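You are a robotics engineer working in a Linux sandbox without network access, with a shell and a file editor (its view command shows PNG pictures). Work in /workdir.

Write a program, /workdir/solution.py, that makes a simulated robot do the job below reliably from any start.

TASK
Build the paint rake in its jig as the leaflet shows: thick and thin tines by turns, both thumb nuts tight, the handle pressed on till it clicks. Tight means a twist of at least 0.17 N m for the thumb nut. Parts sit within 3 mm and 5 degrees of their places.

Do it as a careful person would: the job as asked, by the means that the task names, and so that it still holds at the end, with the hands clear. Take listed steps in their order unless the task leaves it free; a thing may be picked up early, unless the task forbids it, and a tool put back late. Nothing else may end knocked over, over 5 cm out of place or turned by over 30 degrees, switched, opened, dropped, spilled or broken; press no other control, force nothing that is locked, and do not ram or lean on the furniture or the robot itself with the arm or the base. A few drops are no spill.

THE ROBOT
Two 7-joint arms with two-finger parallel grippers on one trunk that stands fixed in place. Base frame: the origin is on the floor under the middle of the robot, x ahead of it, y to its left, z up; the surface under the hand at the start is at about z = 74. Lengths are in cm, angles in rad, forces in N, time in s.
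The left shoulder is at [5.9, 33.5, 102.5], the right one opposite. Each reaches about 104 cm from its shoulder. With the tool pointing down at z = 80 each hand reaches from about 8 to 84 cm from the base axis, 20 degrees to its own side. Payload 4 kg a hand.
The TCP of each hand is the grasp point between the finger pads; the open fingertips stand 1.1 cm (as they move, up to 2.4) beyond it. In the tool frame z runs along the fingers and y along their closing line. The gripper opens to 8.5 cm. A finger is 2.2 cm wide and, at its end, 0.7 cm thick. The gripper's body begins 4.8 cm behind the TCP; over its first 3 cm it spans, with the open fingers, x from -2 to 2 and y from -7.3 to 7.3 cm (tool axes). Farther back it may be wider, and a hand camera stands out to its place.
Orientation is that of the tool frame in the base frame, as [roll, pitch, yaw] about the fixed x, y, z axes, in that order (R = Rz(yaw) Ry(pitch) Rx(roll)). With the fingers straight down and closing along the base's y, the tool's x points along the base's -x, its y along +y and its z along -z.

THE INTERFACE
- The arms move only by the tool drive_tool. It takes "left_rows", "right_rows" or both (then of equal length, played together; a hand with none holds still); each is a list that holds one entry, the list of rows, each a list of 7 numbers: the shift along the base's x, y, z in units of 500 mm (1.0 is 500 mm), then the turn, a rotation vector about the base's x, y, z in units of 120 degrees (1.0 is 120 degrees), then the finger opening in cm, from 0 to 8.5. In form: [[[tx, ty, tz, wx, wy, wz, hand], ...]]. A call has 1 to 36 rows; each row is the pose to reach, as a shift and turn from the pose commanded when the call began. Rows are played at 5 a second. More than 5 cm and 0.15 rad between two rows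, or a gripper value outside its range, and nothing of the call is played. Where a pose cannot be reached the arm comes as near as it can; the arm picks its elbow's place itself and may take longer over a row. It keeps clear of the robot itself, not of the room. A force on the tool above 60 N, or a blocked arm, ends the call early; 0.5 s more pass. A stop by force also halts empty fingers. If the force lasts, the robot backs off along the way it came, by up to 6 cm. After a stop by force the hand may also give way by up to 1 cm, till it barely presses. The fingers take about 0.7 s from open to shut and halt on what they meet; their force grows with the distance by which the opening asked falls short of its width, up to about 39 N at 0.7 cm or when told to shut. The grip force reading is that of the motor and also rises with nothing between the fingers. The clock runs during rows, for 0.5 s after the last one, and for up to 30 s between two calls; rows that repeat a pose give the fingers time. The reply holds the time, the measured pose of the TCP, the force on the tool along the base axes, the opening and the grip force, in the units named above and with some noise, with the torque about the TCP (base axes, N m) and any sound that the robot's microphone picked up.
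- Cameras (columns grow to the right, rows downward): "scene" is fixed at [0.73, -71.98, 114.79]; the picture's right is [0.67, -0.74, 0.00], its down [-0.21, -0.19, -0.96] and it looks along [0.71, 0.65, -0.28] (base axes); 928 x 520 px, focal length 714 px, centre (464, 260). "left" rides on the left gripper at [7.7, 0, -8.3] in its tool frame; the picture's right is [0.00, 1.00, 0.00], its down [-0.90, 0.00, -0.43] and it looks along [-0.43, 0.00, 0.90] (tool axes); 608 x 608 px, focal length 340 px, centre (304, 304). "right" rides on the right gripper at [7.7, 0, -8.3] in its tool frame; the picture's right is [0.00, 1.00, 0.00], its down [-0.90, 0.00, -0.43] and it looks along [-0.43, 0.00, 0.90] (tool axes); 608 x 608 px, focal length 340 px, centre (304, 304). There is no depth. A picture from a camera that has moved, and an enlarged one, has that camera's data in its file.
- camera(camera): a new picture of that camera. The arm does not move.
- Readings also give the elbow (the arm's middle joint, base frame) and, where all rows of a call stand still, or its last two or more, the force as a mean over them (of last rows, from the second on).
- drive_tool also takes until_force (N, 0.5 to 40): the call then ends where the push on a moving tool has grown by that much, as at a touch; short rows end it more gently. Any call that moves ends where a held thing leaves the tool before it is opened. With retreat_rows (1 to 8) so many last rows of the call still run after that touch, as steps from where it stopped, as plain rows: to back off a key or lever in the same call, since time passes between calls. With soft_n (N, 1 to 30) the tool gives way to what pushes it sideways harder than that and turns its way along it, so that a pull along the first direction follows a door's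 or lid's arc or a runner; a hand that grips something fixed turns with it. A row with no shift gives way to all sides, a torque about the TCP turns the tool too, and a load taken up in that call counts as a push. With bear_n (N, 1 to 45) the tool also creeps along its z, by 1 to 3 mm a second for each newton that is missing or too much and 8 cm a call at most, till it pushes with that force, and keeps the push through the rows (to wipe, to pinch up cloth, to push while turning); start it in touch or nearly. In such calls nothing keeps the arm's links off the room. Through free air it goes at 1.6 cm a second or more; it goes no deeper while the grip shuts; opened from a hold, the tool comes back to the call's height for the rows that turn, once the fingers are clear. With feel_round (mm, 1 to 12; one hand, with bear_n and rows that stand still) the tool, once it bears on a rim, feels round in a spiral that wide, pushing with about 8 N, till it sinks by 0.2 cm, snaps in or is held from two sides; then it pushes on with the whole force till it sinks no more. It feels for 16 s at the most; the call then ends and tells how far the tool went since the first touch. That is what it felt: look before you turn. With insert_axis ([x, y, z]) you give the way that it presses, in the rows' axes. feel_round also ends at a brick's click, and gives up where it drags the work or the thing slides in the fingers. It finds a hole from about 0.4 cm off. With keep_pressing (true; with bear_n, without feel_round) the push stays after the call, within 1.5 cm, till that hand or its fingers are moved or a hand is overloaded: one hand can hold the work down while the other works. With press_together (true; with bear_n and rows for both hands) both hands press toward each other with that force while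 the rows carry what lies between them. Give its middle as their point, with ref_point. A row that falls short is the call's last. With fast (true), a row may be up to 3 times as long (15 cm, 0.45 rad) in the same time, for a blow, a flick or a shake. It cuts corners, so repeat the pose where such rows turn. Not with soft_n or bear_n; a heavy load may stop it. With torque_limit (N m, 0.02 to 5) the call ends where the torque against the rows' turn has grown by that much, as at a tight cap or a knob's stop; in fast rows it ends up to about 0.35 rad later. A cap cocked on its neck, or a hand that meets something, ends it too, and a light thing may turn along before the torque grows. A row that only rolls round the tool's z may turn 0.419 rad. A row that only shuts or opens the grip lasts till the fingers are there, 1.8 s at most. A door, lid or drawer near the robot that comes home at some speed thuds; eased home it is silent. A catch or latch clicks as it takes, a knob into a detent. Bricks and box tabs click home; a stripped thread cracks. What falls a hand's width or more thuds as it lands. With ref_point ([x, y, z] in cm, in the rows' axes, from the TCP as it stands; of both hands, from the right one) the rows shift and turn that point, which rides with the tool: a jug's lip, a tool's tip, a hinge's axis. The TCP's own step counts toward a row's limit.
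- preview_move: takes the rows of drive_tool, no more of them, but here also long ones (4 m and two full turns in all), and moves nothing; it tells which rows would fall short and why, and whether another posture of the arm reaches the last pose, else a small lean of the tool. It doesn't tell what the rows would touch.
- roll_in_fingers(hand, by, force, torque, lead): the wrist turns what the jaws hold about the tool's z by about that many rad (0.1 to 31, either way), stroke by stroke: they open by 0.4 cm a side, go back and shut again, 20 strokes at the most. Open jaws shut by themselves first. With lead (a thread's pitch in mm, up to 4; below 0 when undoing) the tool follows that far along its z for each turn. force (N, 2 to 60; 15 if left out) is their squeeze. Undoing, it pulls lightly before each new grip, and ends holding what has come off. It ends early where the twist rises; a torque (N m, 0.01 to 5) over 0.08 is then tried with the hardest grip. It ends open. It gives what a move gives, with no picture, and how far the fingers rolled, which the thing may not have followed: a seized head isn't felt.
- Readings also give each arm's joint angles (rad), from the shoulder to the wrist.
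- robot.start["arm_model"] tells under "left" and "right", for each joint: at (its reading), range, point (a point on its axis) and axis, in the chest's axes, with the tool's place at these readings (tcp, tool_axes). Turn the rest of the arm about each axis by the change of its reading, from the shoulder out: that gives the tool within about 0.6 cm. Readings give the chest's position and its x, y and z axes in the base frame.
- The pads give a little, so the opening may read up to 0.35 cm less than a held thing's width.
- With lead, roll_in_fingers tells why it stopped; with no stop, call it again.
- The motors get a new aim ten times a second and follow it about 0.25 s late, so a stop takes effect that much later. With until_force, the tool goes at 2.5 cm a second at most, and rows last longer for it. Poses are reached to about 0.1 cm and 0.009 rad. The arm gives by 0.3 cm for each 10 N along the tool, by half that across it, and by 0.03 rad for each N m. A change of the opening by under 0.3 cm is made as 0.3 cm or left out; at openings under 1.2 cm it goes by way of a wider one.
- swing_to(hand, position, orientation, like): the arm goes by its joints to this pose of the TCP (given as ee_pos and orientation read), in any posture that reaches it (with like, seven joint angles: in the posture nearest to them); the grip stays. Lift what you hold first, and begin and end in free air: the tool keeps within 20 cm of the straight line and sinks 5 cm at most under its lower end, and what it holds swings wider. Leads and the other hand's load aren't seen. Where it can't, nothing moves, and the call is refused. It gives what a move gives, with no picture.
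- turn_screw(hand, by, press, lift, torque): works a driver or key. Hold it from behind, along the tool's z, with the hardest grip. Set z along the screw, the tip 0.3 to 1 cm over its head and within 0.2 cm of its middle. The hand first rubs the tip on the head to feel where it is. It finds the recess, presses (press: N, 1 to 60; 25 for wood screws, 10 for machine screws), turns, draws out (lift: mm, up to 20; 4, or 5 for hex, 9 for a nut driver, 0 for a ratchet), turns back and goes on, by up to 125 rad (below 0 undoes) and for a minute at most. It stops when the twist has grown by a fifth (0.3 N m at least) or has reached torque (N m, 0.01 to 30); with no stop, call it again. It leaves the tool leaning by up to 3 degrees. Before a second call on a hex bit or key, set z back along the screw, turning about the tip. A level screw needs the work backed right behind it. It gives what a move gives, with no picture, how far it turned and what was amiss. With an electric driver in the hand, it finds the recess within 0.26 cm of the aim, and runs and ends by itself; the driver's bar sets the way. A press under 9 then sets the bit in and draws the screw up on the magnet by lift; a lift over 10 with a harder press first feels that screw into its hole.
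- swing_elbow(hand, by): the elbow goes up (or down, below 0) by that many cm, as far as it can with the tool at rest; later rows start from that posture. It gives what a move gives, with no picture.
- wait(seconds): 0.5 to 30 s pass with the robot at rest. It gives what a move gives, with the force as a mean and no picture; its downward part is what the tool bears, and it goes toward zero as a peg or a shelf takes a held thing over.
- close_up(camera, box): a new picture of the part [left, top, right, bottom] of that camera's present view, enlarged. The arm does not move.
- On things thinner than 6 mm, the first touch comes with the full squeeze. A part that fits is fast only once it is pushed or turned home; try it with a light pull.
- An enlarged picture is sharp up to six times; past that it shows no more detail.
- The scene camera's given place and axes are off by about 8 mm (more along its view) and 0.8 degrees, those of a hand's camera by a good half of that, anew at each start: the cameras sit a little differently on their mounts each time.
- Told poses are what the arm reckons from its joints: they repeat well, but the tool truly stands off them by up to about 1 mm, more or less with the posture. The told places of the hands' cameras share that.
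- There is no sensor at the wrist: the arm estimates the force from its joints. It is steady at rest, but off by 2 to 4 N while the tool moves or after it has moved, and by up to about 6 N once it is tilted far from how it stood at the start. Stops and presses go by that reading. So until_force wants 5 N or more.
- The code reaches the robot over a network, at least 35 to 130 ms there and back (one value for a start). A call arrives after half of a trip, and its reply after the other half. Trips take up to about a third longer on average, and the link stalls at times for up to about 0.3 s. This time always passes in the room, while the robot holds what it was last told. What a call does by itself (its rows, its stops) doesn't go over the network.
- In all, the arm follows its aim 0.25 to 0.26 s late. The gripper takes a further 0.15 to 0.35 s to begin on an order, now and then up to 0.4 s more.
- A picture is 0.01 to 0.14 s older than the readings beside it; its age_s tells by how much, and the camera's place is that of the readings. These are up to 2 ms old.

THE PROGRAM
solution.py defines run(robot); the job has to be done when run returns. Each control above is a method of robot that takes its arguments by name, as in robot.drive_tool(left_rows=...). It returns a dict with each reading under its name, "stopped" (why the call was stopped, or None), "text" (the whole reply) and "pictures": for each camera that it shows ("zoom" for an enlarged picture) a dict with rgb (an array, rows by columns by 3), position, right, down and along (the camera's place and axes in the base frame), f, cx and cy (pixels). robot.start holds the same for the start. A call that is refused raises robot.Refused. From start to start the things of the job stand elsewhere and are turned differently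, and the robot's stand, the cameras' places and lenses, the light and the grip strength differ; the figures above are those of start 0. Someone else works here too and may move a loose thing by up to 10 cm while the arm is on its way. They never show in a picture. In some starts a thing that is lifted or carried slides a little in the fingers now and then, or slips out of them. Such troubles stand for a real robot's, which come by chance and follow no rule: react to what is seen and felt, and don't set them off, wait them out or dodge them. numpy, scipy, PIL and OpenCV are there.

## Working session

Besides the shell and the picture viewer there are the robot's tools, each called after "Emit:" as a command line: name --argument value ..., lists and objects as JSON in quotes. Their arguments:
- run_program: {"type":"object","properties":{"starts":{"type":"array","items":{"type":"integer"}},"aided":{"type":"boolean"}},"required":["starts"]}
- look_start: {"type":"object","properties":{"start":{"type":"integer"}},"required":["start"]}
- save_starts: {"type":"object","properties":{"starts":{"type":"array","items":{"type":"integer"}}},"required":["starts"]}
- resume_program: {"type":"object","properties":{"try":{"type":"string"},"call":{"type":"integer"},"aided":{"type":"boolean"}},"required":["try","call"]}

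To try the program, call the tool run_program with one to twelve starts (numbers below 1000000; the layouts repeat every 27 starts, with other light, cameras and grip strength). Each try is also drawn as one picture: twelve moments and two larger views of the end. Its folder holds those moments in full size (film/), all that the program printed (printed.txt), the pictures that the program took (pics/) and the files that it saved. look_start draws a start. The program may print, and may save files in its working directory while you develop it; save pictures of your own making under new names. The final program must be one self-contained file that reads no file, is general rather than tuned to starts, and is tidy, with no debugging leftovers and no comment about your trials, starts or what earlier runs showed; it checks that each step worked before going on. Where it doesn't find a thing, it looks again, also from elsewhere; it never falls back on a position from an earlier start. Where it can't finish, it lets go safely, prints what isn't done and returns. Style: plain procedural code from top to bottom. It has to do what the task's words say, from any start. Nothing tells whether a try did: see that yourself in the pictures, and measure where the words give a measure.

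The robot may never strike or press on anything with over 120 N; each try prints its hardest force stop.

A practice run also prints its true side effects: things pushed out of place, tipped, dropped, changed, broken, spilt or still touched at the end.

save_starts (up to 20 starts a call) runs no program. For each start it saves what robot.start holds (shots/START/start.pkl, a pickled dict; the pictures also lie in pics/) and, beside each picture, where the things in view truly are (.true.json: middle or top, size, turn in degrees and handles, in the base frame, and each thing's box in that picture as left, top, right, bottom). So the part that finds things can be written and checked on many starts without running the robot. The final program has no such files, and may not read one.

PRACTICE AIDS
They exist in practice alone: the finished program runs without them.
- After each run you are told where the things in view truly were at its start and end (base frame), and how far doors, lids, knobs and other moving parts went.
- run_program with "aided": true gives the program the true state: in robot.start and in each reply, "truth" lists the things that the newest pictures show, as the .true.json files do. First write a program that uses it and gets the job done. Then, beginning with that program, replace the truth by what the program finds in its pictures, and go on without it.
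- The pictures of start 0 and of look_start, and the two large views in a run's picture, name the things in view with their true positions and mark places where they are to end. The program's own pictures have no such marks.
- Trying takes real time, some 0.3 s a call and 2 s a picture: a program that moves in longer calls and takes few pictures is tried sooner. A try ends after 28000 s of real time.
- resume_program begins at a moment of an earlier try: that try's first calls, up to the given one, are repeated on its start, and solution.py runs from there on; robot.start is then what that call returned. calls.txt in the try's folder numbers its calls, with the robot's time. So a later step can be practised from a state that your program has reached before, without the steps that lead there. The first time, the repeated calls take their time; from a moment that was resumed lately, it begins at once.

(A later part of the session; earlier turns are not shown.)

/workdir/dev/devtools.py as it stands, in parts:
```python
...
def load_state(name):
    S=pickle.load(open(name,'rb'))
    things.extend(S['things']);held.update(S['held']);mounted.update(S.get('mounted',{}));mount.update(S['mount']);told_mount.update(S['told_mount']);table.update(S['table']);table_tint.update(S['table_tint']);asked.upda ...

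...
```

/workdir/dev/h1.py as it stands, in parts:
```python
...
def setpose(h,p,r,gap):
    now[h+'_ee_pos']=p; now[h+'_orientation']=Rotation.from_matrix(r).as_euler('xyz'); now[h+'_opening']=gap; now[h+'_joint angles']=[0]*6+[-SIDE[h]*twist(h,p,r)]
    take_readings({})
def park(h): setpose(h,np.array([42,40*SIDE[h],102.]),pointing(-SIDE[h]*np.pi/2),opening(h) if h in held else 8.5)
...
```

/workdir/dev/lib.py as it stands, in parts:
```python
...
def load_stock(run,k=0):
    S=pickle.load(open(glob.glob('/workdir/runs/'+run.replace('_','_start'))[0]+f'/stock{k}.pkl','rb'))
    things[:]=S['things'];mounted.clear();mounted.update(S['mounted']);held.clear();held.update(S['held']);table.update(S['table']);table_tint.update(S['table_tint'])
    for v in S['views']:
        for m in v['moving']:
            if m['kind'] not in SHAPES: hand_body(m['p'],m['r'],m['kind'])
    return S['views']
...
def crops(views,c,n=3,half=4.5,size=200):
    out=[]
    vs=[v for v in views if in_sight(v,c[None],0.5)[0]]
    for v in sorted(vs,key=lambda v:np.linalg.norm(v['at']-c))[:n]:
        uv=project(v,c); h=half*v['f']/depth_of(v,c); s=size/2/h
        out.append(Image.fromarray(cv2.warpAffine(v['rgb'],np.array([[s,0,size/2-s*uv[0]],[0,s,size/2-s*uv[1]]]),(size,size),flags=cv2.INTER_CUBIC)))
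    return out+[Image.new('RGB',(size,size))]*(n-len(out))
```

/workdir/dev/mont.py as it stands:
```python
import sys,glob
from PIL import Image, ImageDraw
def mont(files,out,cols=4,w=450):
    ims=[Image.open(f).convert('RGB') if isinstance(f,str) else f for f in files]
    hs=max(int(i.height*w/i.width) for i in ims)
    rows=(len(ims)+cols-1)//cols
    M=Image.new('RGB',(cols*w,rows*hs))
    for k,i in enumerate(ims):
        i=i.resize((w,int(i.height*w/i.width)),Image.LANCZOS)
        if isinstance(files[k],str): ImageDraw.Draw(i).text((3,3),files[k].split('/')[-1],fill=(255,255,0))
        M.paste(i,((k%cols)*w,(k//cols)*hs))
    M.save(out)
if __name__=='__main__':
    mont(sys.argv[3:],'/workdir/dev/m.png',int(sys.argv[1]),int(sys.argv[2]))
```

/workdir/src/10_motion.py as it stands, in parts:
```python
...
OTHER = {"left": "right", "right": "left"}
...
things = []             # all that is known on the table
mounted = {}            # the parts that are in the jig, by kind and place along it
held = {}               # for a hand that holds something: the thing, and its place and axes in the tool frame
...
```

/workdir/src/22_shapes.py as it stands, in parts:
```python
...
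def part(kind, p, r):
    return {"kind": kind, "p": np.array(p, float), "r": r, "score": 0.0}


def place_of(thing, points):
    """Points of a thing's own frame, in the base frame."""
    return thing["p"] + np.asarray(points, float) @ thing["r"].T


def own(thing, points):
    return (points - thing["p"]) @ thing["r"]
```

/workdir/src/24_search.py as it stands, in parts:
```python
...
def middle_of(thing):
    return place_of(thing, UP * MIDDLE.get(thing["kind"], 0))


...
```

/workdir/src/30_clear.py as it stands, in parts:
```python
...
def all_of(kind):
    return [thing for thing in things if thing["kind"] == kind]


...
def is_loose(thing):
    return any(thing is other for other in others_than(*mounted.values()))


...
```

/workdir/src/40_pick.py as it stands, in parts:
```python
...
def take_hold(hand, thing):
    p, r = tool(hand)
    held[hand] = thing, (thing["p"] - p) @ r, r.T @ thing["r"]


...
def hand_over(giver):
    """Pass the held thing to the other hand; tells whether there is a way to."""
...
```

```bash
cd /workdir && cat dev/r9.py dev/h2.py dev/h3.py dev/lib.py; grep -n "=====\|MISHAP\|put down\|grasp" runs/042_start92/log.txt | tail -50 | cut -c1-220
```

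```text
real_run=run
MAX_MISHAPS=16
real_lay_in=lay_in; real_easiest=easiest; real_line_up=line_up; real_see_jig=see_jig
DONE=set()
def shove(tag,group):
    if tag in DONE: return
    DONE.add(tag)
    if RNG.random()>0.75: return
    d=heading(RNG.uniform(0,6.28))*RNG.choice([1.5,3,6,10]); a=turn(UP*RNG.uniform(-.15,.15)); c=group[0]['p'].copy()
    for t in group: t.update(p=c+d+a@(t['p']-c),r=a@t['r'])
    log('SHOVE',tag,d); print('shove',tag,d[:2].round(0))
def easiest(kind):
    hand,thing=real_easiest(kind)
    if kind in BORE:
        if len(mounted)==2: shove('rack',all_of('rack')+[t for t in things if t['kind'] in BORE and is_loose(t)])
    else: shove(kind,[thing])
    return hand,thing
def line_up(hand,along):
    if len(mounted)==WHEN: shove('jig',all_of('jig')+list(mounted.values()))
    return real_line_up(hand,along)
def lay_in(kind,along):
    if kind=='clamp' and 'flip' not in DONE and FLIP:
        DONE.add('flip'); global offered_face,ready_to_mount
        DONE.add('clamp')
        hand,thing=easiest(kind); park(OTHER[hand]); pick(hand,thing)
        keep=offered_face
        for face in ([0,1.,0],[0,0,-1.]):
            offered_face=lambda g: np.array(face)
            print('flip',hand_over(hand)); hand=OTHER[hand]
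        offered_face=keep
        put_down(hand); raise Mishap('flipped')
    real_lay_in(kind,along)
def run(bot):
    global RNG,WHEN,FLIP
    RNG=np.random.default_rng(int(abs(bot.start['pictures']['scene']['position'][0])*1e4)); WHEN=RNG.choice([0,0,3,8,9,11]); FLIP=RNG.random()<0.6
    real_run(bot); save_state('state.pkl')
exec(open('/workdir/dev/h1.py').read().split("CASES=")[0])
exec(open('/workdir/dev/devtools.py').read().split("def save_state")[1].split("class Sab")[0].join(["def save_state",""]))
load_state('/workdir/runs/042_start92/state9.pkl'); held.clear()
now['left_opening']=now['right_opening']=8.5; park('left');park('right')
h,t=easiest('handle'); g=best_grip(h,t,others_than(t)); setpose(h,g[1],g[2],g[3]); take_hold(h,t); setpose(h,g[1]+3*UP,g[2],g[3])
print(h,held[h][1:],all_of('jig')[0]['p'])
P=meeting_poses(h); print(len(P)); t0=time.time()
for i,(p,r) in enumerate(P):
    gr,load=bodies_at(h,p,r); room=room_at(h,p,r,enough=3); grip=best_grip(OTHER[h],load,others_than()+[gr]) if room>=3 else None
    c=grip and clearance(hand_body(*grip[1:3],grip[4]),others_than(),3)
    if i%25==0 or (c and c>=3): print(i,p.round(0),r[:,2].round(1),'room %.1f'%room,bool(grip),c,'%.0fs'%(time.time()-t0))
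    if c and c>=3: break
# flipped wrist
h='left'; held.clear()
r=pointing(0)
for yaw in np.arange(0,6.3,.05):
    if abs(twist(h,np.array([38,-4,99.]),pointing(yaw))-0.88)<.03: r=pointing(yaw); print('yaw',yaw)
setpose(h,np.array([38,-4,99.]),r,8.5); now['left_joint angles']=[0.4,0.6,-0.8,1.4,-2.7,-1.3,1.9]
print([round(twist(h,*q),1) for q in path_between(h,*tool(h),np.array([42,40,102.]),pointing(-np.pi/2),4)])
exec(open('/workdir/dev/h2.py').read().split("h,t=easiest")[0])
import copy
for n in (123,126,129,132):
  for gap in (2.7,2.8):
    N=pickle.load(open('/workdir/runs/042_start92/n%d.pkl'%n,'rb')); t=part('handle',N['new']['p'],N['new']['r']); h='right'
    things[:]=N['things']+[t]; held.clear(); park('left')
    setpose(h,*N['views'][0]['tool'],gap); take_hold(h,t); t0=time.time()
    try: print(n,N['tag'],gap,hand_over(h))
    except Done as e: print(n,N['tag'],gap,e)
    print('  ',len(meeting_poses(h)),'%.1f'%(time.time()-t0),[(x['kind'],x['p'].round(0)) for x in things if x['kind'] in ('handle','leaflet','jig')])
import glob,pickle,json,sys,time
sys.path.insert(0,'/workdir/dev')
for f in sorted(glob.glob('/workdir/src/*.py')): exec(compile(open(f).read(),f,'exec'))
from PIL import Image
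from mont import mont
np.set_printoptions(precision=2,suppress=True,linewidth=200)
for h in HANDS: shoulder[h]=np.array([5.9,33.5*SIDE[h],102.5])
KIND={'rake jig':'jig','rake spine':'spine','clamp bar':'clamp','thumb nut':'nut','rake handle':'handle','thick tine':'thick','thin tine':'thin'}
def truth(s):
    out=[]
    for t in json.load(open(f'/workdir/shots/{s%27}/pics/000_scene.true.json'))['things']:
        if t['name'] in KIND: out.append(dict(kind=KIND[t['name']],c=np.array(t['centre']),yaw=np.radians(t['yaw']),tilt=t['tilt']))
    return out
CEN={'jig':3.3,'spine':2.25,'clamp':1.2,'nut':.6,'handle':3.9,'thick':-1.5,'thin':-1.5}
def draw(view,things,pad=25,size=450,gain=1.5,others=()):
    P=np.vstack([visible_edges(t,view,[o for o in list(things)+list(others) if o is not t])[0] for t in things])
    if len(P)<4: return None
    uv=project(view,P); c=(uv.min(0)+uv.max(0))/2; h=np.ptp(uv,axis=0).max()/2+pad; s=size/2/h
    M=np.array([[s,0,size/2-s*c[0]],[0,s,size/2-s*c[1]]])
    im=np.clip(cv2.warpAffine(view['rgb'],M,(size,size),flags=cv2.INTER_CUBIC).astype(float)*gain,0,255).astype(np.uint8)
    for q in (uv-c)*s+size/2: cv2.circle(im,(int(q[0]*16),int(q[1]*16)),14,(0,255,0),-1,cv2.LINE_AA,4)
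    return Image.fromarray(im)
SURV={0:'008_start0',**{s:f'009_start{s}' for s in (2,5,6,16,17,19,22,23)}}
def survey_views(s):
    S=pickle.load(open(f'/workdir/runs/{SURV[s]}/survey.pkl','rb')); return [dict(v,moving=[]) for v in S['right']+S['left']]
CAL0={'right':np.array([-0.1544,0.354,0.3127,-0.0017,-0.0088,-0.0044]),'left':np.array([-0.045,0.09,0.356,-0.0008,-0.006,0.0005])}
def log_views(run):
    out=[]
    for l in pickle.load(open(f'/workdir/runs/{run}/log.pkl','rb')):
        h=l['hand']
        if h=='scene': out.append(None);continue
        now[h+'_ee_pos']=l['pose'][0];now[h+'_orientation']=Rotation.from_matrix(l['pose'][1]).as_euler('xyz');now[h+'_opening']=l.get('gap',8.5)
        mount[h]=CAL0[h];out.append(as_view(h,l['pic']))
    return out
def load_stock(run,k=0):
    S=pickle.load(open(glob.glob('/workdir/runs/'+run.replace('_','_start'))[0]+f'/stock{k}.pkl','rb'))
    things[:]=S['things'];mounted.clear();mounted.update(S['mounted']);held.clear();held.update(S['held']);table.update(S['table']);table_tint.update(S['table_tint'])
    for v in S['views']:
        for m in v['moving']:
            if m['kind'] not in SHAPES: hand_body(m['p'],m['r'],m['kind'])
    return S['views']
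def dump_views(*v): pass
def look_closer(kind,target,radius): print('   closer',kind,target,radius); return []
def log(*a): pass
def note(*a): pass
def load_drop(s):
    run=f'/workdir/runs/024_start{s}'; k=len(glob.glob(run+'/stock*.pkl'))-1
    views=load_stock(f'024_{s}',k)
    T=[dict(kind=KIND[t['name']],c=np.array(t['centre']),yaw=np.radians(t['yaw']),tilt=t['tilt']) for t in pickle.load(open(run+'/truth.pkl','rb')) if t['name'] in KIND]
    U=[]
    for t in T:
        if not any(u['kind']==t['kind'] and np.linalg.norm(u['c']-t['c'])<0.5 for u in U): U.append(t)
    return views,U
def crops(views,c,n=3,half=4.5,size=200):
    out=[]
    vs=[v for v in views if in_sight(v,c[None],0.5)[0]]
    for v in sorted(vs,key=lambda v:np.linalg.norm(v['at']-c))[:n]:
        uv=project(v,c); h=half*v['f']/depth_of(v,c); s=size/2/h
        out.append(Image.fromarray(cv2.warpAffine(v['rgb'],np.array([[s,0,size/2-s*uv[0]],[0,s,size/2-s*uv[1]]]),(size,size),flags=cv2.INTER_CUBIC)))
    return out+[Image.new('RGB',(size,size))]*(n-len(out))
547:  grasp right handle colour [np.float32(0.89)] cost 3.3 z [-0. -0. -1.] tips [-0.98  0.08  1.12] gap 4.4
550:  put down handle from [ 45.03 -20.97  78.26] at [ 45.   -21.    73.99] z [-0.01  0.   -1.  ]
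552:MISHAP t2036 the handle cannot be gripped the right way
571:  grasp right handle colour [np.float32(0.91)] cost 3.3 z [-0. -0. -1.] tips [-1.04  0.05  1.13] gap 4.4
574:  put down handle from [ 45.03 -21.05  78.41] at [ 45.   -21.    73.99] z [-0.02  0.   -1.  ]
578:  grasp right handle colour [np.float32(0.9)] cost 3.3 z [-0. -0. -1.] tips [-0.97  0.04  1.11] gap 4.4
581:  put down handle from [ 45.04 -21.16  78.33] at [ 45.   -21.    73.99] z [-0.02  0.   -1.  ]
585:  grasp right handle colour [np.float32(0.89)] cost 3.3 z [-0. -0. -1.] tips [-0.92  0.07  1.09] gap 4.4
588:  put down handle from [ 44.86 -21.1   78.32] at [ 45.   -21.    73.99] z [-0.01  0.   -1.  ]
592:  grasp right handle colour [np.float32(0.9)] cost 3.3 z [-0. -0. -1.] tips [-0.98  0.08  1.13] gap 4.4
595:MISHAP t2171 the handle slipped out of the fingers
614:  grasp right handle colour [np.float32(0.91)] cost 3.3 z [-0. -0. -1.] tips [-0.98  0.06  1.11] gap 4.4
617:  put down handle from [ 45.11 -22.65  78.39] at [ 45.   -21.    73.99] z [-0.02  0.   -1.  ]
621:  grasp right handle colour [np.float32(0.89)] cost 3.3 z [-0. -0. -1.] tips [-0.98  0.05  1.12] gap 4.4
624:  put down handle from [ 45.06 -20.98  78.38] at [ 45.   -21.    73.99] z [-0.01  0.   -1.  ]
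628:  grasp right handle colour [np.float32(0.9)] cost 3.3 z [-0. -0. -1.] tips [-1.03  0.08  1.12] gap 4.4
631:  put down handle from [ 45.04 -21.07  78.48] at [ 45.   -21.    73.99] z [-0.02 -0.   -1.  ]
635:  grasp right handle colour [np.float32(0.9)] cost 3.3 z [-0. -0. -1.] tips [-0.98  0.08  1.11] gap 4.4
638:  put down handle from [ 45.05 -21.06  78.38] at [ 45.   -21.    73.99] z [-0.02  0.   -1.  ]
642:  grasp right handle colour [np.float32(0.89)] cost 3.3 z [-0. -0. -1.] tips [-0.96  0.09  1.11] gap 4.4
645:  put down handle from [ 44.98 -21.    78.39] at [ 45.   -21.    73.99] z [-0.01  0.   -1.  ]
649:  grasp right handle colour [np.float32(0.89)] cost 3.3 z [-0. -0. -1.] tips [-1.02  0.09  1.12] gap 4.4
652:  put down handle from [ 44.92 -21.36  78.37] at [ 45.   -21.    73.99] z [-0.01  0.   -1.  ]
654:MISHAP t2346 the handle cannot be gripped the right way
674:  grasp right handle colour [np.float32(0.92)] cost 3.3 z [-0. -0. -1.] tips [-1.03  0.12  1.13] gap 4.4
677:  put down handle from [ 45.   -20.92  78.39] at [ 45.   -21.    73.99] z [-0.02  0.   -1.  ]
681:  grasp right handle colour [np.float32(0.9)] cost 3.3 z [-0. -0. -1.] tips [-1.    0.1   1.13] gap 4.4
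684:  put down handle from [ 45.03 -21.01  78.35] at [ 45.   -21.    73.99] z [-0.02  0.   -1.  ]
688:  grasp right handle colour [np.float32(0.9)] cost 3.3 z [-0. -0. -1.] tips [-0.97  0.08  1.11] gap 4.4
691:  put down handle from [ 44.98 -20.97  78.43] at [ 45.   -21.    73.99] z [-0.02 -0.   -1.  ]
695:  grasp right handle colour [np.float32(0.9)] cost 3.3 z [-0. -0. -1.] tips [-0.94  0.13  1.09] gap 4.4
698:  put down handle from [ 45.03 -21.04  78.37] at [ 45.   -21.    73.99] z [-0.01  0.   -1.  ]
702:  grasp right handle colour [np.float32(0.9)] cost 3.3 z [-0. -0. -1.] tips [-0.96  0.1   1.11] gap 4.4
705:  put down handle from [ 44.89 -20.99  78.37] at [ 45.   -21.    73.99] z [-0.01 -0.   -1.  ]
709:  grasp right handle colour [np.float32(0.9)] cost 3.3 z [-0. -0. -1.] tips [-0.99  0.11  1.12] gap 4.4
712:  put down handle from [ 45.05 -20.99  78.39] at [ 45.   -21.    73.99] z [-0.02  0.   -1.  ]
714:MISHAP t2528 the handle cannot be gripped the right way
733:  grasp right handle colour [np.float32(0.87)] cost 3.3 z [-0. -0. -1.] tips [-0.88  0.4   1.11] gap 4.4
736:  put down handle from [ 44.95 -21.04  78.4 ] at [ 45.   -21.    73.99] z [-0.01 -0.   -1.  ]
740:  grasp right handle colour [np.float32(0.86)] cost 3.3 z [-0. -0. -1.] tips [-0.91  0.42  1.12] gap 4.4
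743:  put down handle from [ 45.05 -20.98  78.36] at [ 45.   -21.    73.99] z [-0.01  0.   -1.  ]
747:  grasp right handle colour [np.float32(0.88)] cost 3.3 z [-0. -0. -1.] tips [-0.95  0.44  1.13] gap 4.4
750:  put down handle from [ 44.98 -21.03  78.47] at [ 45.   -21.    73.99] z [-0.02  0.   -1.  ]
754:  grasp right handle colour [np.float32(0.87)] cost 3.3 z [-0. -0. -1.] tips [-0.9   0.43  1.12] gap 4.4
757:  put down handle from [ 45.05 -20.94  78.35] at [ 45.   -21.    73.99] z [-0.02 -0.   -1.  ]
761:  grasp right handle colour [np.float32(0.86)] cost 3.3 z [-0. -0. -1.] tips [-0.9   0.43  1.12] gap 4.4
764:  put down handle from [ 44.97 -21.01  78.41] at [ 45.   -21.    73.99] z [-0.01 -0.   -1.  ]
768:  grasp right handle colour [np.float32(0.87)] cost 3.3 z [-0. -0. -1.] tips [-0.87  0.44  1.1 ] gap 4.4
771:  put down handle from [ 45.   -21.    78.37] at [ 45.   -21.    73.99] z [-0.02  0.   -1.  ]
773:MISHAP t2709 the handle cannot be gripped the right way
```

```bash
cd /workdir && cat dev/h1.py | head -60; grep -n "handle\|=====" runs/042_start92/log.txt | head -70 | cut -c1-200; ls runs/042_start92 | grep -v "^n[0-9]" | head -50
```

```text
exec(open('/workdir/dev/j1.py').read().split("if __name__")[0])
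class Done(Exception): pass
def setpose(h,p,r,gap):
    now[h+'_ee_pos']=p; now[h+'_orientation']=Rotation.from_matrix(r).as_euler('xyz'); now[h+'_opening']=gap; now[h+'_joint angles']=[0]*6+[-SIDE[h]*twist(h,p,r)]
    take_readings({})
def park(h): setpose(h,np.array([42,40*SIDE[h],102.]),pointing(-SIDE[h]*np.pi/2),opening(h) if h in held else 8.5)
OUT=[]
def go(h,p,r=None,gap=None,step=4):
    setpose(h,p,tool(h)[1] if r is None else r,gap or opening(h)); return True
def raise_elbow(h): pass
def check_hold(h): pass
def grasp(h,thing):
    g=best_grip(h,thing,others_than(thing)+[hand_body(*tool(OTHER[h]),opening(OTHER[h]))])
    o=OTHER[h]; travel(h,g[1]-7*g[2][:,2],g[2],g[4])
    raise Done('at %s bends %.2f %.2f/%.2f tw %.1f %.1f'%(tool(o)[0].round(0),wrist_bend(o,*tool(o)),wrist_bend(h,*tool(h)),wrist_bend(h,g[1],g[2]),twist(o,*tool(o)),twist(h,g[1],g[2])))
def drive(h,*a,**k): raise Done('at %s z %s bend %.2f top %s'%(tool(h)[0].round(0),tool(h)[1][:,2].round(1),wrist_bend(h,*tool(h)),held[h][0]['r'][:,2].round(1)))
def scene(s):
    world(s); jig=all_of('jig')[0]
    while not within_reach(jig):
        sh,_=next_push(jig,lambda j:within_reach(j,1.0)); move_jig_to(slid_by(jig,sh))
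    things[:]=[t for t in things if t['kind'] not in ('spine',)]
    t=seat_of('spine',0); things.append(t); mounted['spine',0]=t
CASES=[('thick',-1.5,.72,a) for a in (1.57,-1.57,1.0,-1.0,2.2,-2.2)]+[('thick',0.4,1.2,a) for a in (0.8,-0.8)]+[('thin',-3.2,.41,a) for a in (2.3,-2.3)]+[('handle',1.1,2.8,a) for a in (1.57,-1.57)]+[('nut',.6,2.45,a) for a in (.55,-.55,1.57)]
FNS=[hand_over,put_down] if sys.argv[1]=='both' else [put_down]
if sys.argv[1]=='bars': CASES=[]; FNS=[hand_over]
for s in map(int,sys.argv[2:]):
  for kind,z,w,a in CASES+[('spine',.7,1.4,1.57),('clamp',.5,1.0,-1.57),('clamp',.5,2.6,3.14)]:
    for h in HANDS:
      out=[]
      for fn in FNS:
        if fn is hand_over and (kind=='nut' or abs(a)<.9): continue
        scene(s); held.clear(); now['left_opening']=now['right_opening']=8.5; park('left');park('right')
        setpose(h,np.array([50,25*SIDE[h],95.]),pointing(0),w)
        gr=(turn([a,0,0]) if kind in BARS else turn([0,a,0]))@turn([np.pi,0,0])
        gp=np.array([0,0,1.9])-gr@np.array([4*(kind in BARS),0,z])
        t=part(kind,np.zeros(3),gr); things.append(t); held[h]=(t,gp,gr); take_readings({}); t0=time.time()
        try: out.append(str(fn(h)))
        except (Done,Mishap) as e: out.append(('!!' if isinstance(e,Mishap) else '')+str(e))
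        out[-1]+=' %.0fs'%(time.time()-t0)
      print(s,kind,z,a,h[0],' | '.join(out))
1:===== find the parts ()
16:  stock handle [ 67.24 -24.84  76.2 ] [ 0.15 -0.99 -0.02] yaw-105 s0.84
26:===== keep the handle from rolling off ()
39:===== lay the spine in the jig ('spine', 0)
49:  stock handle [ 67.22 -24.84  76.25] [ 0.15 -0.99 -0.02] yaw-90 s0.85
71:===== put in a thick tine ('thick', -7.2)
84:===== put in a thick tine ('thick', -2.4)
95:  stock handle [ 66.47 -24.95  76.23] [ 0.16 -0.99 -0.01] yaw-8 s0.85
116:===== put in a thick tine ('thick', 2.4)
129:===== put in a thick tine ('thick', 7.2)
146:  stock handle [ 66.43 -24.92  76.28] [ 0.16 -0.99 -0.02] yaw-65 s0.84
171:===== put in a thin tine ('thin', -4.8)
185:===== put in a thin tine ('thin', 0.0)
198:===== put in a thin tine ('thin', 4.8)
211:===== lay the clamp bar on ('clamp', 0)
232:  stock handle [ 66.44 -24.93  76.24] [ 0.16 -0.99 -0.01] yaw-129 s0.83
247:===== screw a thumb nut on (-10.2,)
264:  stock handle [ 66.47 -24.95  76.2 ] [ 0.16 -0.99 -0.01] yaw-121 s0.85
288:  stock handle [ 66.44 -24.93  76.25] [ 0.16 -0.99 -0.02] yaw-9 s0.84
309:===== screw a thumb nut on (10.2,)
329:===== tighten the thumb nuts ()
371:===== press the handle on ()
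372:SHOVE handle [ 9.82 -1.88  0.  ]
373:t1484 look handle p [ 75.66 -26.86  76.25] d [-0.6  -0.04  0.01] rot [ 0.15  0.02 -0.45] s0.15 n147 #120
374:MISHAP t1484 the handle is not where it was
390:  stock handle [ 66.43 -24.92  76.27] [ 0.16 -0.99 -0.02] yaw-19 s0.83
391:t1551 look handle p [ 66.49 -24.92  76.25] d [ 0.06 -0.01 -0.02] rot [ 0.12  0.55 -0.24] s0.86 n147 #121
392:t1553 look handle p [ 66.49 -24.92  76.24] d [-0.    0.   -0.01] rot [-0.29  1.1   0.04] s0.87 n297 #122
393:  grasp right handle colour [np.float32(0.51)] cost 3.4 z [-0. -0. -1.] tips [-0.99 -0.06  1.12] gap 4.4
395:t1560 hold handle p [ 66.55 -24.94  79.3 ] d [-0.01  0.09 -0.01] rot [ 0.03 -0.11  0.74] s0.82 n128 #123
396:  put down handle from [ 66.55 -24.94  79.3 ] at [ 48.   -21.    73.99] z [-0.02  0.   -1.  ]
398:t1573 look handle p [ 47.95 -20.77  75.35] d [-0.07  0.25 -0.02] rot [ 0.44 -0.96  0.18] s0.85 n147 #124
399:t1574 look handle p [ 47.96 -20.77  75.35] d [0.01 0.   0.01] rot [0.92 0.07 0.04] s0.86 n298 #125
400:  grasp right handle colour [np.float32(0.88)] cost 3.3 z [-0. -0. -1.] tips [-1.   -0.08  1.12] gap 4.4
402:t1581 hold handle p [ 47.95 -20.75  78.39] d [ 0.01 -0.   -0.  ] rot [ 0.02  0.29 -0.12] s0.83 n124 #126
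403:  put down handle from [ 47.95 -20.75  78.39] at [ 45.   -21.    73.99] z [-0.02 -0.   -1.  ]
405:t1591 look handle p [ 45.04 -20.99  75.34] d [-0.02  0.04 -0.02] rot [-0.03 -0.92 -0.  ] s0.86 n148 #127
406:t1592 look handle p [ 45.05 -20.99  75.37] d [ 0.02 -0.01  0.03] rot [ 0.07  0.07 -0.01] s0.86 n297 #128
407:  grasp right handle colour [np.float32(0.88)] cost 3.3 z [-0. -0. -1.] tips [-1.03 -0.08  1.13] gap 4.4
409:t1599 hold handle p [ 45.08 -21.06  78.32] d [0.03 0.06 0.  ] rot [0.01 0.34 0.21] s0.84 n121 #129
410:  put down handle from [ 45.08 -21.06  78.32] at [ 45.   -21.    73.99] z [-0.02  0.   -1.  ]
412:t1609 look handle p [ 44.96 -20.89  75.34] d [-0.06  0.14 -0.02] rot [ 0.17 -0.85  0.  ] s0.86 n148 #130
413:t1610 look handle p [ 44.96 -20.9   75.32] d [-0.01 -0.01 -0.02] rot [0.19 0.04 0.  ] s0.87 n297 #131
414:  grasp right handle colour [np.float32(0.9)] cost 3.3 z [-0. -0. -1.] tips [-0.98 -0.07  1.11] gap 4.4
416:t1618 hold handle p [ 45.03 -20.97  78.28] d [ 0.04  0.08 -0.01] rot [-0.01 -0.12  0.74] s0.84 n129 #132
417:  put down handle from [ 45.03 -20.97  78.28] at [ 45.   -21.    73.99] z [-0.02  0.   -1.  ]
419:t1628 look handle p [ 44.93 -21.04  75.34] d [-0.03 -0.08 -0.03] rot [-0.1 -1.2 -0.1] s0.86 n149 #133
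420:t1629 look handle p [ 44.94 -21.05  75.35] d [ 0.01 -0.01  0.01] rot [-0.16  0.06 -0.06] s0.86 n297 #134
421:  grasp right handle colour [np.float32(0.89)] cost 3.3 z [-0. -0. -1.] tips [-1.01 -0.08  1.13] gap 4.4
423:t1639 hold handle p [ 44.91 -21.08  78.37] d [ 0.01  0.06 -0.  ] rot [ 0.01 -0.01  0.27] s0.84 n126 #135
424:  put down handle from [ 44.91 -21.08  78.37] at [ 45.   -21.    73.99] z [-0.02  0.   -1.  ]
426:t1649 look handle p [ 44.99 -21.02  75.35] d [-0.05 -0.01 -0.02] rot [ 0.14 -1.18 -0.13] s0.86 n148 #136
427:t1650 look handle p [ 45.   -21.02  75.34] d [ 0.01  0.   -0.  ] rot [0.18 0.05 0.01] s0.86 n297 #137
428:  grasp right handle colour [np.float32(0.9)] cost 3.3 z [-0. -0. -1.] tips [-1.   -0.09  1.13] gap 4.4
430:t1660 hold handle p [ 45.01 -21.07  78.35] d [0.03 0.05 0.  ] rot [0.   0.08 0.49] s0.84 n126 #138
431:  put down handle from [ 45.01 -21.07  78.35] at [ 45.   -21.    73.99] z [-0.02  0.   -1.  ]
433:MISHAP t1669 the handle cannot be gripped the right way
449:  stock handle [ 44.87 -20.95  75.28] [-1.    0.   -0.02] yaw129 s0.81
450:t1738 look handle p [ 44.95 -21.04  75.33] d [ 0.07 -0.09  0.05] rot [-0.51  0.17 -0.12] s0.85 n147 #139
451:t1739 look handle p [ 44.96 -21.03  75.35] d [0.01 0.   0.02] rot [-0.87 -0.04 -0.01] s0.86 n297 #140
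452:  grasp right handle colour [np.float32(0.89)] cost 3.3 z [-0. -0. -1.] tips [-1.01  0.05  1.13] gap 4.4
454:t1748 hold handle p [ 44.97 -21.01  78.33] d [0.04 0.02 0.  ] rot [ 0.08 -0.04  0.03] s0.84 n126 #141
455:  put down handle from [ 44.97 -21.01  78.33] at [ 45.   -21.    73.99] z [-0.02 -0.   -1.  ]
457:t1758 look handle p [ 44.88 -21.02  75.35] d [-0.05  0.03 -0.01] rot [-0.24 -1.18 -0.09] s0.85 n149 #142
458:t1759 look handle p [ 44.89 -21.03  75.35] d [ 0.   -0.01 -0.  ] rot [-0.38  0.03 -0.02] s0.87 n297 #143
459:  grasp right handle colour [np.float32(0.88)] cost 3.3 z [-0. -0. -1.] tips [-1.    0.07  1.12] gap 4.4
461:t1766 hold handle p [ 44.97 -21.1   78.41] d [0.03 0.04 0.01] rot [-0.03  0.02  0.14] s0.82 n134 #144
462:  put down handle from [ 44.97 -21.1   78.41] at [ 45.   -21.    73.99] z [-0.03  0.   -1.  ]
464:t1776 look handle p [ 44.94 -20.92  75.34] d [-0.06  0.03 -0.02] rot [-0.22 -1.21  0.08] s0.86 n149 #145
465:t1777 look handle p [ 44.94 -20.94  75.32] d [ 0.   -0.01 -0.02] rot [-0.5   0.09 -0.05] s0.86 n298 #146
calls.txt
elbow.txt
film
film.png
log.txt
pics
printed.txt
solution.py
state.pkl
state1.pkl
state10.pkl
state11.pkl
state12.pkl
state13.pkl
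state14.pkl
state2.pkl
state3.pkl
state4.pkl
state5.pkl
state6.pkl
state7.pkl
state8.pkl
state9.pkl
stock0.pkl
stock1.pkl
stock10.pkl
stock11.pkl
stock12.pkl
stock13.pkl
stock2.pkl
stock3.pkl
stock4.pkl
stock5.pkl
stock6.pkl
stock7.pkl
stock8.pkl
stock9.pkl
```

```bash
cd /workdir && sed -n 545,553p runs/042_start92/log.txt | cut -c1-260; awk '$2>=2000 && $2<=2040' runs/042_start92/elbow.txt | cut -c1-200
```

```text
t2017 look handle p [ 44.98 -20.98  75.32] d [-0.02  0.02 -0.04] rot [ 0.06 -0.92 -0.13] s0.86 n149 #172
t2018 look handle p [ 44.98 -20.97  75.3 ] d [ 0.    0.01 -0.02] rot [0.07 0.13 0.01] s0.86 n297 #173
  grasp right handle colour [np.float32(0.89)] cost 3.3 z [-0. -0. -1.] tips [-0.98  0.08  1.12] gap 4.4
  call drive_tool {'until_force': 10} t 2022.1 right [ 43.91 -20.95  76.63] F [-1.5  0.9  0.8] op 4.44  []
t2027 hold handle p [ 45.03 -20.97  78.26] d [ 0.06  0.01 -0.01] rot [ 0.01 -0.16 -0.26] s0.84 n127 #174
  put down handle from [ 45.03 -20.97  78.26] at [ 45.   -21.    73.99] z [-0.01  0.   -1.  ]
  call drive_tool {'until_force': 6} t 2034.2 right [ 43.94 -20.95  76.63] F [-0.2  2.1  3.3] op 2.76 stopped in row 14 (right hand): the force on the tool change ["stopped in row 14 (right hand): the force on the tool changed by as much as was asked; the comm
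MISHAP t2036 the handle cannot be gripped the right way
  stock leaflet [77.5  -0.42 73.99] [ 0.3  -0.02  0.96] yaw-93 s0.00
drive 2000 right [ 44. -21.  79.] z [-0.  0. -1.] elbow [ 28. -22. 137.] sw -9 tw -0.31 [ 0.5  0.6  0.3  2.  -0.3  0.5  0. ]
drive 2002 right [ 44. -21.  77.] z [-0.  0. -1.] elbow [ 30. -21. 135.] sw -8 tw -0.31 [ 0.5  0.7  0.3  2.  -0.4  0.5  0. ]
drive 2004 right [ 44. -21.  77.] z [ 0.  0. -1.] elbow [ 29. -21. 135.] sw -8 tw -0.32 [ 0.5  0.7  0.3  2.  -0.4  0.5  0. ]
drive 2004 right [ 44. -21.  77.] z [ 0.  0. -1.] elbow [ 29. -21. 135.] sw -8 tw -0.32 [ 0.5  0.7  0.3  2.  -0.4  0.5  0. ]
drive 2006 right [ 44. -21.  80.] z [ 0.  0. -1.] elbow [ 27. -22. 137.] sw -9 tw -0.32 [ 0.5  0.6  0.3  2.  -0.3  0.6  0. ]
drive 2010 right [ 44. -21.  81.] z [-0. -0. -1.] elbow [ 26. -22. 138.] sw -9 tw -0.32 [ 0.5  0.6  0.3  2.  -0.3  0.6 -0. ]
drive 2013 right [ 44. -21.  77.] z [-0. -0. -1.] elbow [ 30. -21. 135.] sw -8 tw -0.32 [ 0.5  0.7  0.3  2.  -0.3  0.5  0. ]
drive 2015 right [ 44. -21.  77.] z [-0.  0. -1.] elbow [ 30. -21. 135.] sw -8 tw -0.31 [ 0.5  0.7  0.3  2.  -0.3  0.5  0. ]
drive 2016 right [ 44. -21.  81.] z [-0.  0. -1.] elbow [ 27. -22. 138.] sw -9 tw -0.31 [ 0.5  0.6  0.3  2.  -0.3  0.6 -0. ]
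drive 2017 right [ 44. -21.  84.] z [ 0. -0. -1.] elbow [ 24. -22. 139.] sw -10 tw -0.31 [ 0.6  0.5  0.4  2.  -0.3  0.7 -0. ]
drive 2018 right [ 44. -21.  80.] z [-0. -0. -1.] elbow [ 27. -22. 137.] sw -9 tw -0.32 [ 0.5  0.6  0.3  2.  -0.3  0.6  0. ]
drive 2019 right [ 44. -21.  80.] z [ 0.  0. -1.] elbow [ 27. -22. 137.] sw -9 tw -0.32 [ 0.5  0.6  0.3  2.  -0.3  0.6  0. ]
drive 2020 right [ 44. -21.  79.] z [ 0. -0. -1.] elbow [ 28. -21. 137.] sw -9 tw -0.32 [ 0.5  0.6  0.3  2.  -0.3  0.5  0. ]
drive 2021 right [ 44. -21.  79.] z [ 0. -0. -1.] elbow [ 28. -21. 137.] sw -9 tw -0.32 [ 0.5  0.6  0.3  2.  -0.3  0.5  0. ]
drive 2022 right [ 44. -21.  77.] z [ 0. -0. -1.] elbow [ 29. -21. 136.] sw -9 tw -0.32 [ 0.5  0.7  0.3  2.  -0.4  0.5  0. ]
drive 2024 right [ 44. -21.  77.] z [-0.  0. -1.] elbow [ 29. -21. 135.] sw -9 tw -0.31 [ 0.5  0.7  0.3  2.  -0.4  0.5  0. ]
drive 2025 right [ 44. -21.  77.] z [-0.  0. -1.] elbow [ 29. -21. 135.] sw -9 tw -0.31 [ 0.5  0.7  0.3  2.  -0.4  0.5  0. ]
drive 2027 right [ 44. -21.  80.] z [-0.  0. -1.] elbow [ 27. -22. 137.] sw -9 tw -0.31 [ 0.5  0.6  0.3  2.  -0.3  0.6  0. ]
drive 2030 right [ 44. -21.  81.] z [-0.  0. -1.] elbow [ 26. -22. 138.] sw -9 tw -0.31 [ 0.5  0.6  0.3  2.  -0.3  0.6 -0. ]
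drive 2034 right [ 44. -21.  77.] z [-0.  0. -1.] elbow [ 30. -21. 135.] sw -9 tw -0.32 [ 0.5  0.7  0.3  2.  -0.4  0.5  0. ]
drive 2035 right [ 44. -21.  77.] z [-0.  0. -1.] elbow [ 30. -21. 135.] sw -9 tw -0.32 [ 0.5  0.7  0.3  2.  -0.4  0.5  0. ]
drive 2036 right [ 44. -21.  81.] z [-0.  0. -1.] elbow [ 26. -22. 138.] sw -9 tw -0.32 [ 0.5  0.6  0.3  2.  -0.3  0.6 -0. ]
drive 2037 right [ 44. -21.  86.] z [-0.  0. -1.] elbow [ 23. -23. 140.] sw -9 tw -0.31 [ 0.6  0.5  0.4  2.  -0.2  0.8 -0.1]
drive 2039 right [ 44. -21.  99.] z [-0.  0. -1.] elbow [ 16. -27. 143.] sw -7 tw -0.32 [ 0.6  0.3  0.4  1.7 -0.1  1.2 -0.2]
```

```bash
cd /workdir && cat runs/042_start92/printed.txt; sed -n 211,222p runs/042_start92/log.txt | cut -c1-220
```

```text
shove spine [ 1. -0.]
t125 ('spine', 0) the spine is not where it was
shove rack [ 1. -3.]
t263 ('thick', -2.4) the thick is not where it was
t407 ('thick', 7.2) the thick slipped out of the fingers
t642 ('clamp', 0) the clamp slipped out of the fingers
shove nut [1. 0.]
t747 (-10.2,) the nut is not where it was
shove jig [-0. 10.]
t821 (-10.2,) the place of the nut is out of reach
shove handle [10. -2.]
t1484 () the handle is not where it was
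t1669 () the handle cannot be gripped the right way
t1851 () the handle cannot be gripped the right way
t2036 () the handle cannot be gripped the right way
t2171 () the handle slipped out of the fingers
t2346 () the handle cannot be gripped the right way
t2528 () the handle cannot be gripped the right way
t2709 () the handle cannot be gripped the right way
Stopped: the handle cannot be gripped the right way. Not done: press the handle on; slide the jig back to its place; look the rake over.
===== lay the clamp bar on ('clamp', 0)
t632 look clamp p [ 61.72 -25.04  74.79] d [ 0.01  0.06 -0.01] rot [0.08 0.37 0.03] s0.86 n154 #68
t634 look clamp p [ 61.72 -25.05  74.79] d [-0.   -0.02 -0.  ] rot [0.02 0.11 0.02] s0.87 n303 #69
  grasp right clamp colour [np.float32(0.87)] cost 0.6 z [-0.01 -0.   -1.  ] tips [ 2.02 -0.    0.18] gap 4.2
  call drive_tool {'until_force': 10} t 637.0 right [ 61.62 -23.02  77.34] F [-0.6 -0.4  1.3] op 4.2  []
t640 hold clamp p [ 61.81 -25.06  77.85] d [-0.03  0.04 -0.02] rot [0.   0.12 0.11] s0.86 n107 #70
  call drive_tool {} t 642.4 right [ 60.99 -18.61  82.7 ] F [ 0.  -0.4  0.8] op 0.0 stopped in row 4 (right hand): the held thing left the tool; ['stopped in row 4 (right hand): the held thing left the tool; the commande
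MISHAP t642 the clamp slipped out of the fingers
  stock leaflet [77.5  -0.42 73.99] [ 0.3  -0.02  0.96] yaw-93 s0.00
  stock board [ 63.38 -25.06  73.82] [ 0. -0.  1.] yaw93 s0.82
  stock rack [60.49 32.98 73.9 ] [0. 0. 1.] yaw90 s0.79
  stock jig [53.7   4.53 74.02] [ 0. -0.  1.] yaw172 s0.81
```

```bash
cd /workdir && cat > dev/h4.py <<'EOF'
exec(open('/workdir/dev/h2.py').read().split("h,t=easiest")[0])
real=offered_face
for face in (None,[0,1.,0]):
    offered_face=real if face is None else (lambda g: np.array(face))
    N=pickle.load(open('/workdir/runs/042_start92/n126.pkl','rb')); t=part('handle',N['new']['p'],N['new']['r']); h='right'
    things[:]=N['things']+[t]; held.clear(); park('left')
    setpose(h,*N['views'][0]['tool'],2.8); take_hold(h,t); t0=time.time()
    try: print(face,hand_over(h),time.time()-t0)
    except Done as e: print(face,e)
EOF
python3 dev/h4.py both 2>&1 | tail -3; cat runs/042_start89/printed.txt; ls runs/042_start89/state*; cat dev/j1.py | head -40
```

```text
None at [56. -0. 92.] bends 0.56 0.68/0.62 tw -1.9 -0.7
[0, 1.0, 0] False 2.0044031143188477
shove spine [-0. -1.]
t130 ('spine', 0) the spine is not where it was
t246 ('thick', -7.2) the thick slipped out of the fingers
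shove rack [2. 2.]
t353 ('thick', -2.4) the thick is not where it was
t488 ('thick', 7.2) a thick tine is not found where a hand can grip it
t548 ('thick', 7.2) a thick tine is not found where a hand can grip it
t613 ('thick', 7.2) a thick tine is not found where a hand can grip it
t679 ('thick', 7.2) a thick tine is not found where a hand can grip it
t744 ('thick', 7.2) a thick tine is not found where a hand can grip it
t810 ('thick', 7.2) a thick tine is not found where a hand can grip it
t876 ('thick', 7.2) a thick tine is not found where a hand can grip it
t940 ('thick', 7.2) a thick tine is not found where a hand can grip it
Stopped: a thick tine is not found where a hand can grip it. Not done: put in a thick tine; put in a thin tine; put in a thin tine; put in a thin tine; lay the clamp bar on; screw a thumb nut on; screw a thumb nut on; tighten the thumb nuts; press the handle on; slide the jig back to its place; look the rake over.
runs/042_start89/state.pkl
runs/042_start89/state1.pkl
runs/042_start89/state10.pkl
runs/042_start89/state11.pkl
runs/042_start89/state2.pkl
runs/042_start89/state3.pkl
runs/042_start89/state4.pkl
runs/042_start89/state5.pkl
runs/042_start89/state6.pkl
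runs/042_start89/state7.pkl
runs/042_start89/state8.pkl
runs/042_start89/state9.pkl
exec(open('/workdir/dev/lib.py').read())
def world(s):
    things.clear();mounted.clear();held.clear()
    seen=[]
    for cam in ('scene','left','right'):
      for t in json.load(open(f'/workdir/shots/{s}/pics/000_{cam}.true.json'))['things']:
        if 'centre' not in t or t['centre'] in seen: continue
        seen.append(t['centre'])
        c=np.array(t['centre']);r=turn(UP*np.radians(t.get('yaw',0)))
        if t['name']=='parts board': things.append(part('rack' if c[2]>75.5 else 'board',at_height(c,74),r))
        elif t['name']=='leaflet':
            things.append(part('leaflet',at_height(c-r[:,1]*6.5,74),r@turn([-0.3,0,0])))
        elif t['name'] in KIND:
            k=KIND[t['name']]
            if k=='handle': r=frame(UP,r[:,0])
            things.append(part(k,c-r[:,2]*CEN[k],r))
    for rack in all_of('rack'): table.update(front=rack['p'][0]-38,left=rack['p'][1]+32)
if __name__=='__main__':
  for s in range(27):
    world(s); jig=all_of('jig')[0]; home=jig['p'].copy(); out=[]; t0=time.time()
    try:
        while not within_reach(jig):
            sh,(h,p,r,g)=next_push(jig,lambda j:within_reach(j,1.0)); out.append((h[0],sh[:2].round(0).tolist(),g,round(float(r[:,2]@unit(sh)),2))); move_jig_to(slid_by(jig,sh))
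        things[:]=[t for t in things if t['kind'] not in NEEDED]
        for k in ('spine','clamp','handle'):
            t=seat_of(k,0); things.append(t); mounted[k,0]=t
        for u in STUDS: t=seat_of('nut',u); things.append(t); mounted['nut',u]=t
        out.append('back')
        while np.linalg.norm(jig['p']-home)>2.5:
            sh,(h,p,r,g)=next_push(jig,lambda j:np.linalg.norm(j['p']-home)<1.2); out.append((h[0],sh[:2].round(0).tolist(),g,round(float(r[:,2]@unit(sh)),2))); move_jig_to(slid_by(jig,sh))
    except Mishap as e: out.append(e)
    print(s,home[:2].round(0),len(all_of('leaflet')),out,'%.1fs'%(time.time()-t0))
```

```bash
cd /workdir && python3 - <<'EOF'
s=open('dev/r9.py').read()
s=s.replace("""        for face in ([0,1.,0],[0,0,-1.]):
            offered_face=lambda g: np.array(face)
            print('flip',hand_over(hand)); hand=OTHER[hand]
        offered_face=keep
""","""        try:
          for face in ([0,1.,0],[0,0,-1.]):
            offered_face=lambda g: np.array(face)
            print('flip',hand_over(hand)); hand=OTHER[hand]
        finally: offered_face=keep
""")
open('dev/r9.py','w').write(s)
EOF
cat > dev/k1.py <<'EOF'
exec(open('/workdir/dev/lib.py').read())
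views=load_stock('042_89',int(sys.argv[1]))
exec(open('/workdir/dev/devtools.py').read().split("def save_state")[1].split("class Sab")[0].join(["def save_state",""]))
things.clear();held.clear();mounted.clear()
load_state('/workdir/runs/042_start89/state5.pkl')
for t in things: print(t['kind'],t['p'],t['r'][:,2],t['r'][:,0],round(t['score'],2),is_loose(t))
t=[t for t in all_of('thick') if is_loose(t)][0]
print(own(all_of('rack')[0],place_of(t,[(0,0,-4),(0,0,1)])))
ims=crops(views,middle_of(t),4,7,400)
W=Image.new('RGB',(1600,400))
for i,m in enumerate(ims): W.paste(m,(400*i,0))
W.save('/workdir/dev/m.png')
EOF
python3 dev/k1.py 5
```

```text
leaflet [82.25 -8.75 73.99] [0.3  0.   0.96] [ 0. -1.  0.] 0.0 True
board [ 69.55 -32.64  73.91] [-0. -0.  1.] [-0.11  0.99  0.  ] 0.74 True
rack [65.54 27.95 73.92] [0. 0. 1.] [-0.  1. -0.] 0.75 True
jig [57.46 -3.37 73.99] [-0. -0.  1.] [0.5  0.87 0.  ] 0.81 True
spine [57.36 -3.57 79.82] [-0. -0.  1.] [0.5  0.87 0.  ] 0.87 False
thick [53.84 -9.82 81.22] [0.01 0.   1.  ] [ 0.5   0.87 -0.  ] 0.83 False
thick [58.59 -1.45 81.18] [ 0.01 -0.    1.  ] [ 0.5   0.87 -0.  ] 0.83 False
thick [56.19 -5.69 81.18] [-0.  0.  1.] [ 0.5   0.87 -0.  ] 0.84 False
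clamp [ 67.88 -32.8   74.83] [-0.01 -0.    1.  ] [-0.11  0.99 -0.  ] 0.85 True
handle [ 74.73 -31.65  76.27] [-0.13 -0.99 -0.02] [-0.01 -0.02  1.  ] 0.81 True
nut [ 75.34 -30.02  74.81] [-0.02  0.02  1.  ] [1.   0.05 0.02] 0.83 True
nut [ 77.18 -25.33  74.84] [-0.04 -0.01  1.  ] [ 1.   -0.08  0.04] 0.81 True
thick [65.87 16.39 74.64] [ 0.99 -0.1   0.07] [-0.07  0.07  1.  ] 0.78 True
thin [62.5  25.75 79.1 ] [-0.01 -0.02  1.  ] [1.   0.1  0.01] 0.79 True
thin [67.49 25.76 79.1 ] [-0.01 -0.02  1.  ] [ 1.   -0.04  0.01] 0.77 True
thin [67.5  34.56 79.06] [-0.01 -0.02  1.  ] [1.   0.09 0.01] 0.75 True
[[-11.15   3.65   0.41]
 [-11.66  -1.31   0.77]]
```

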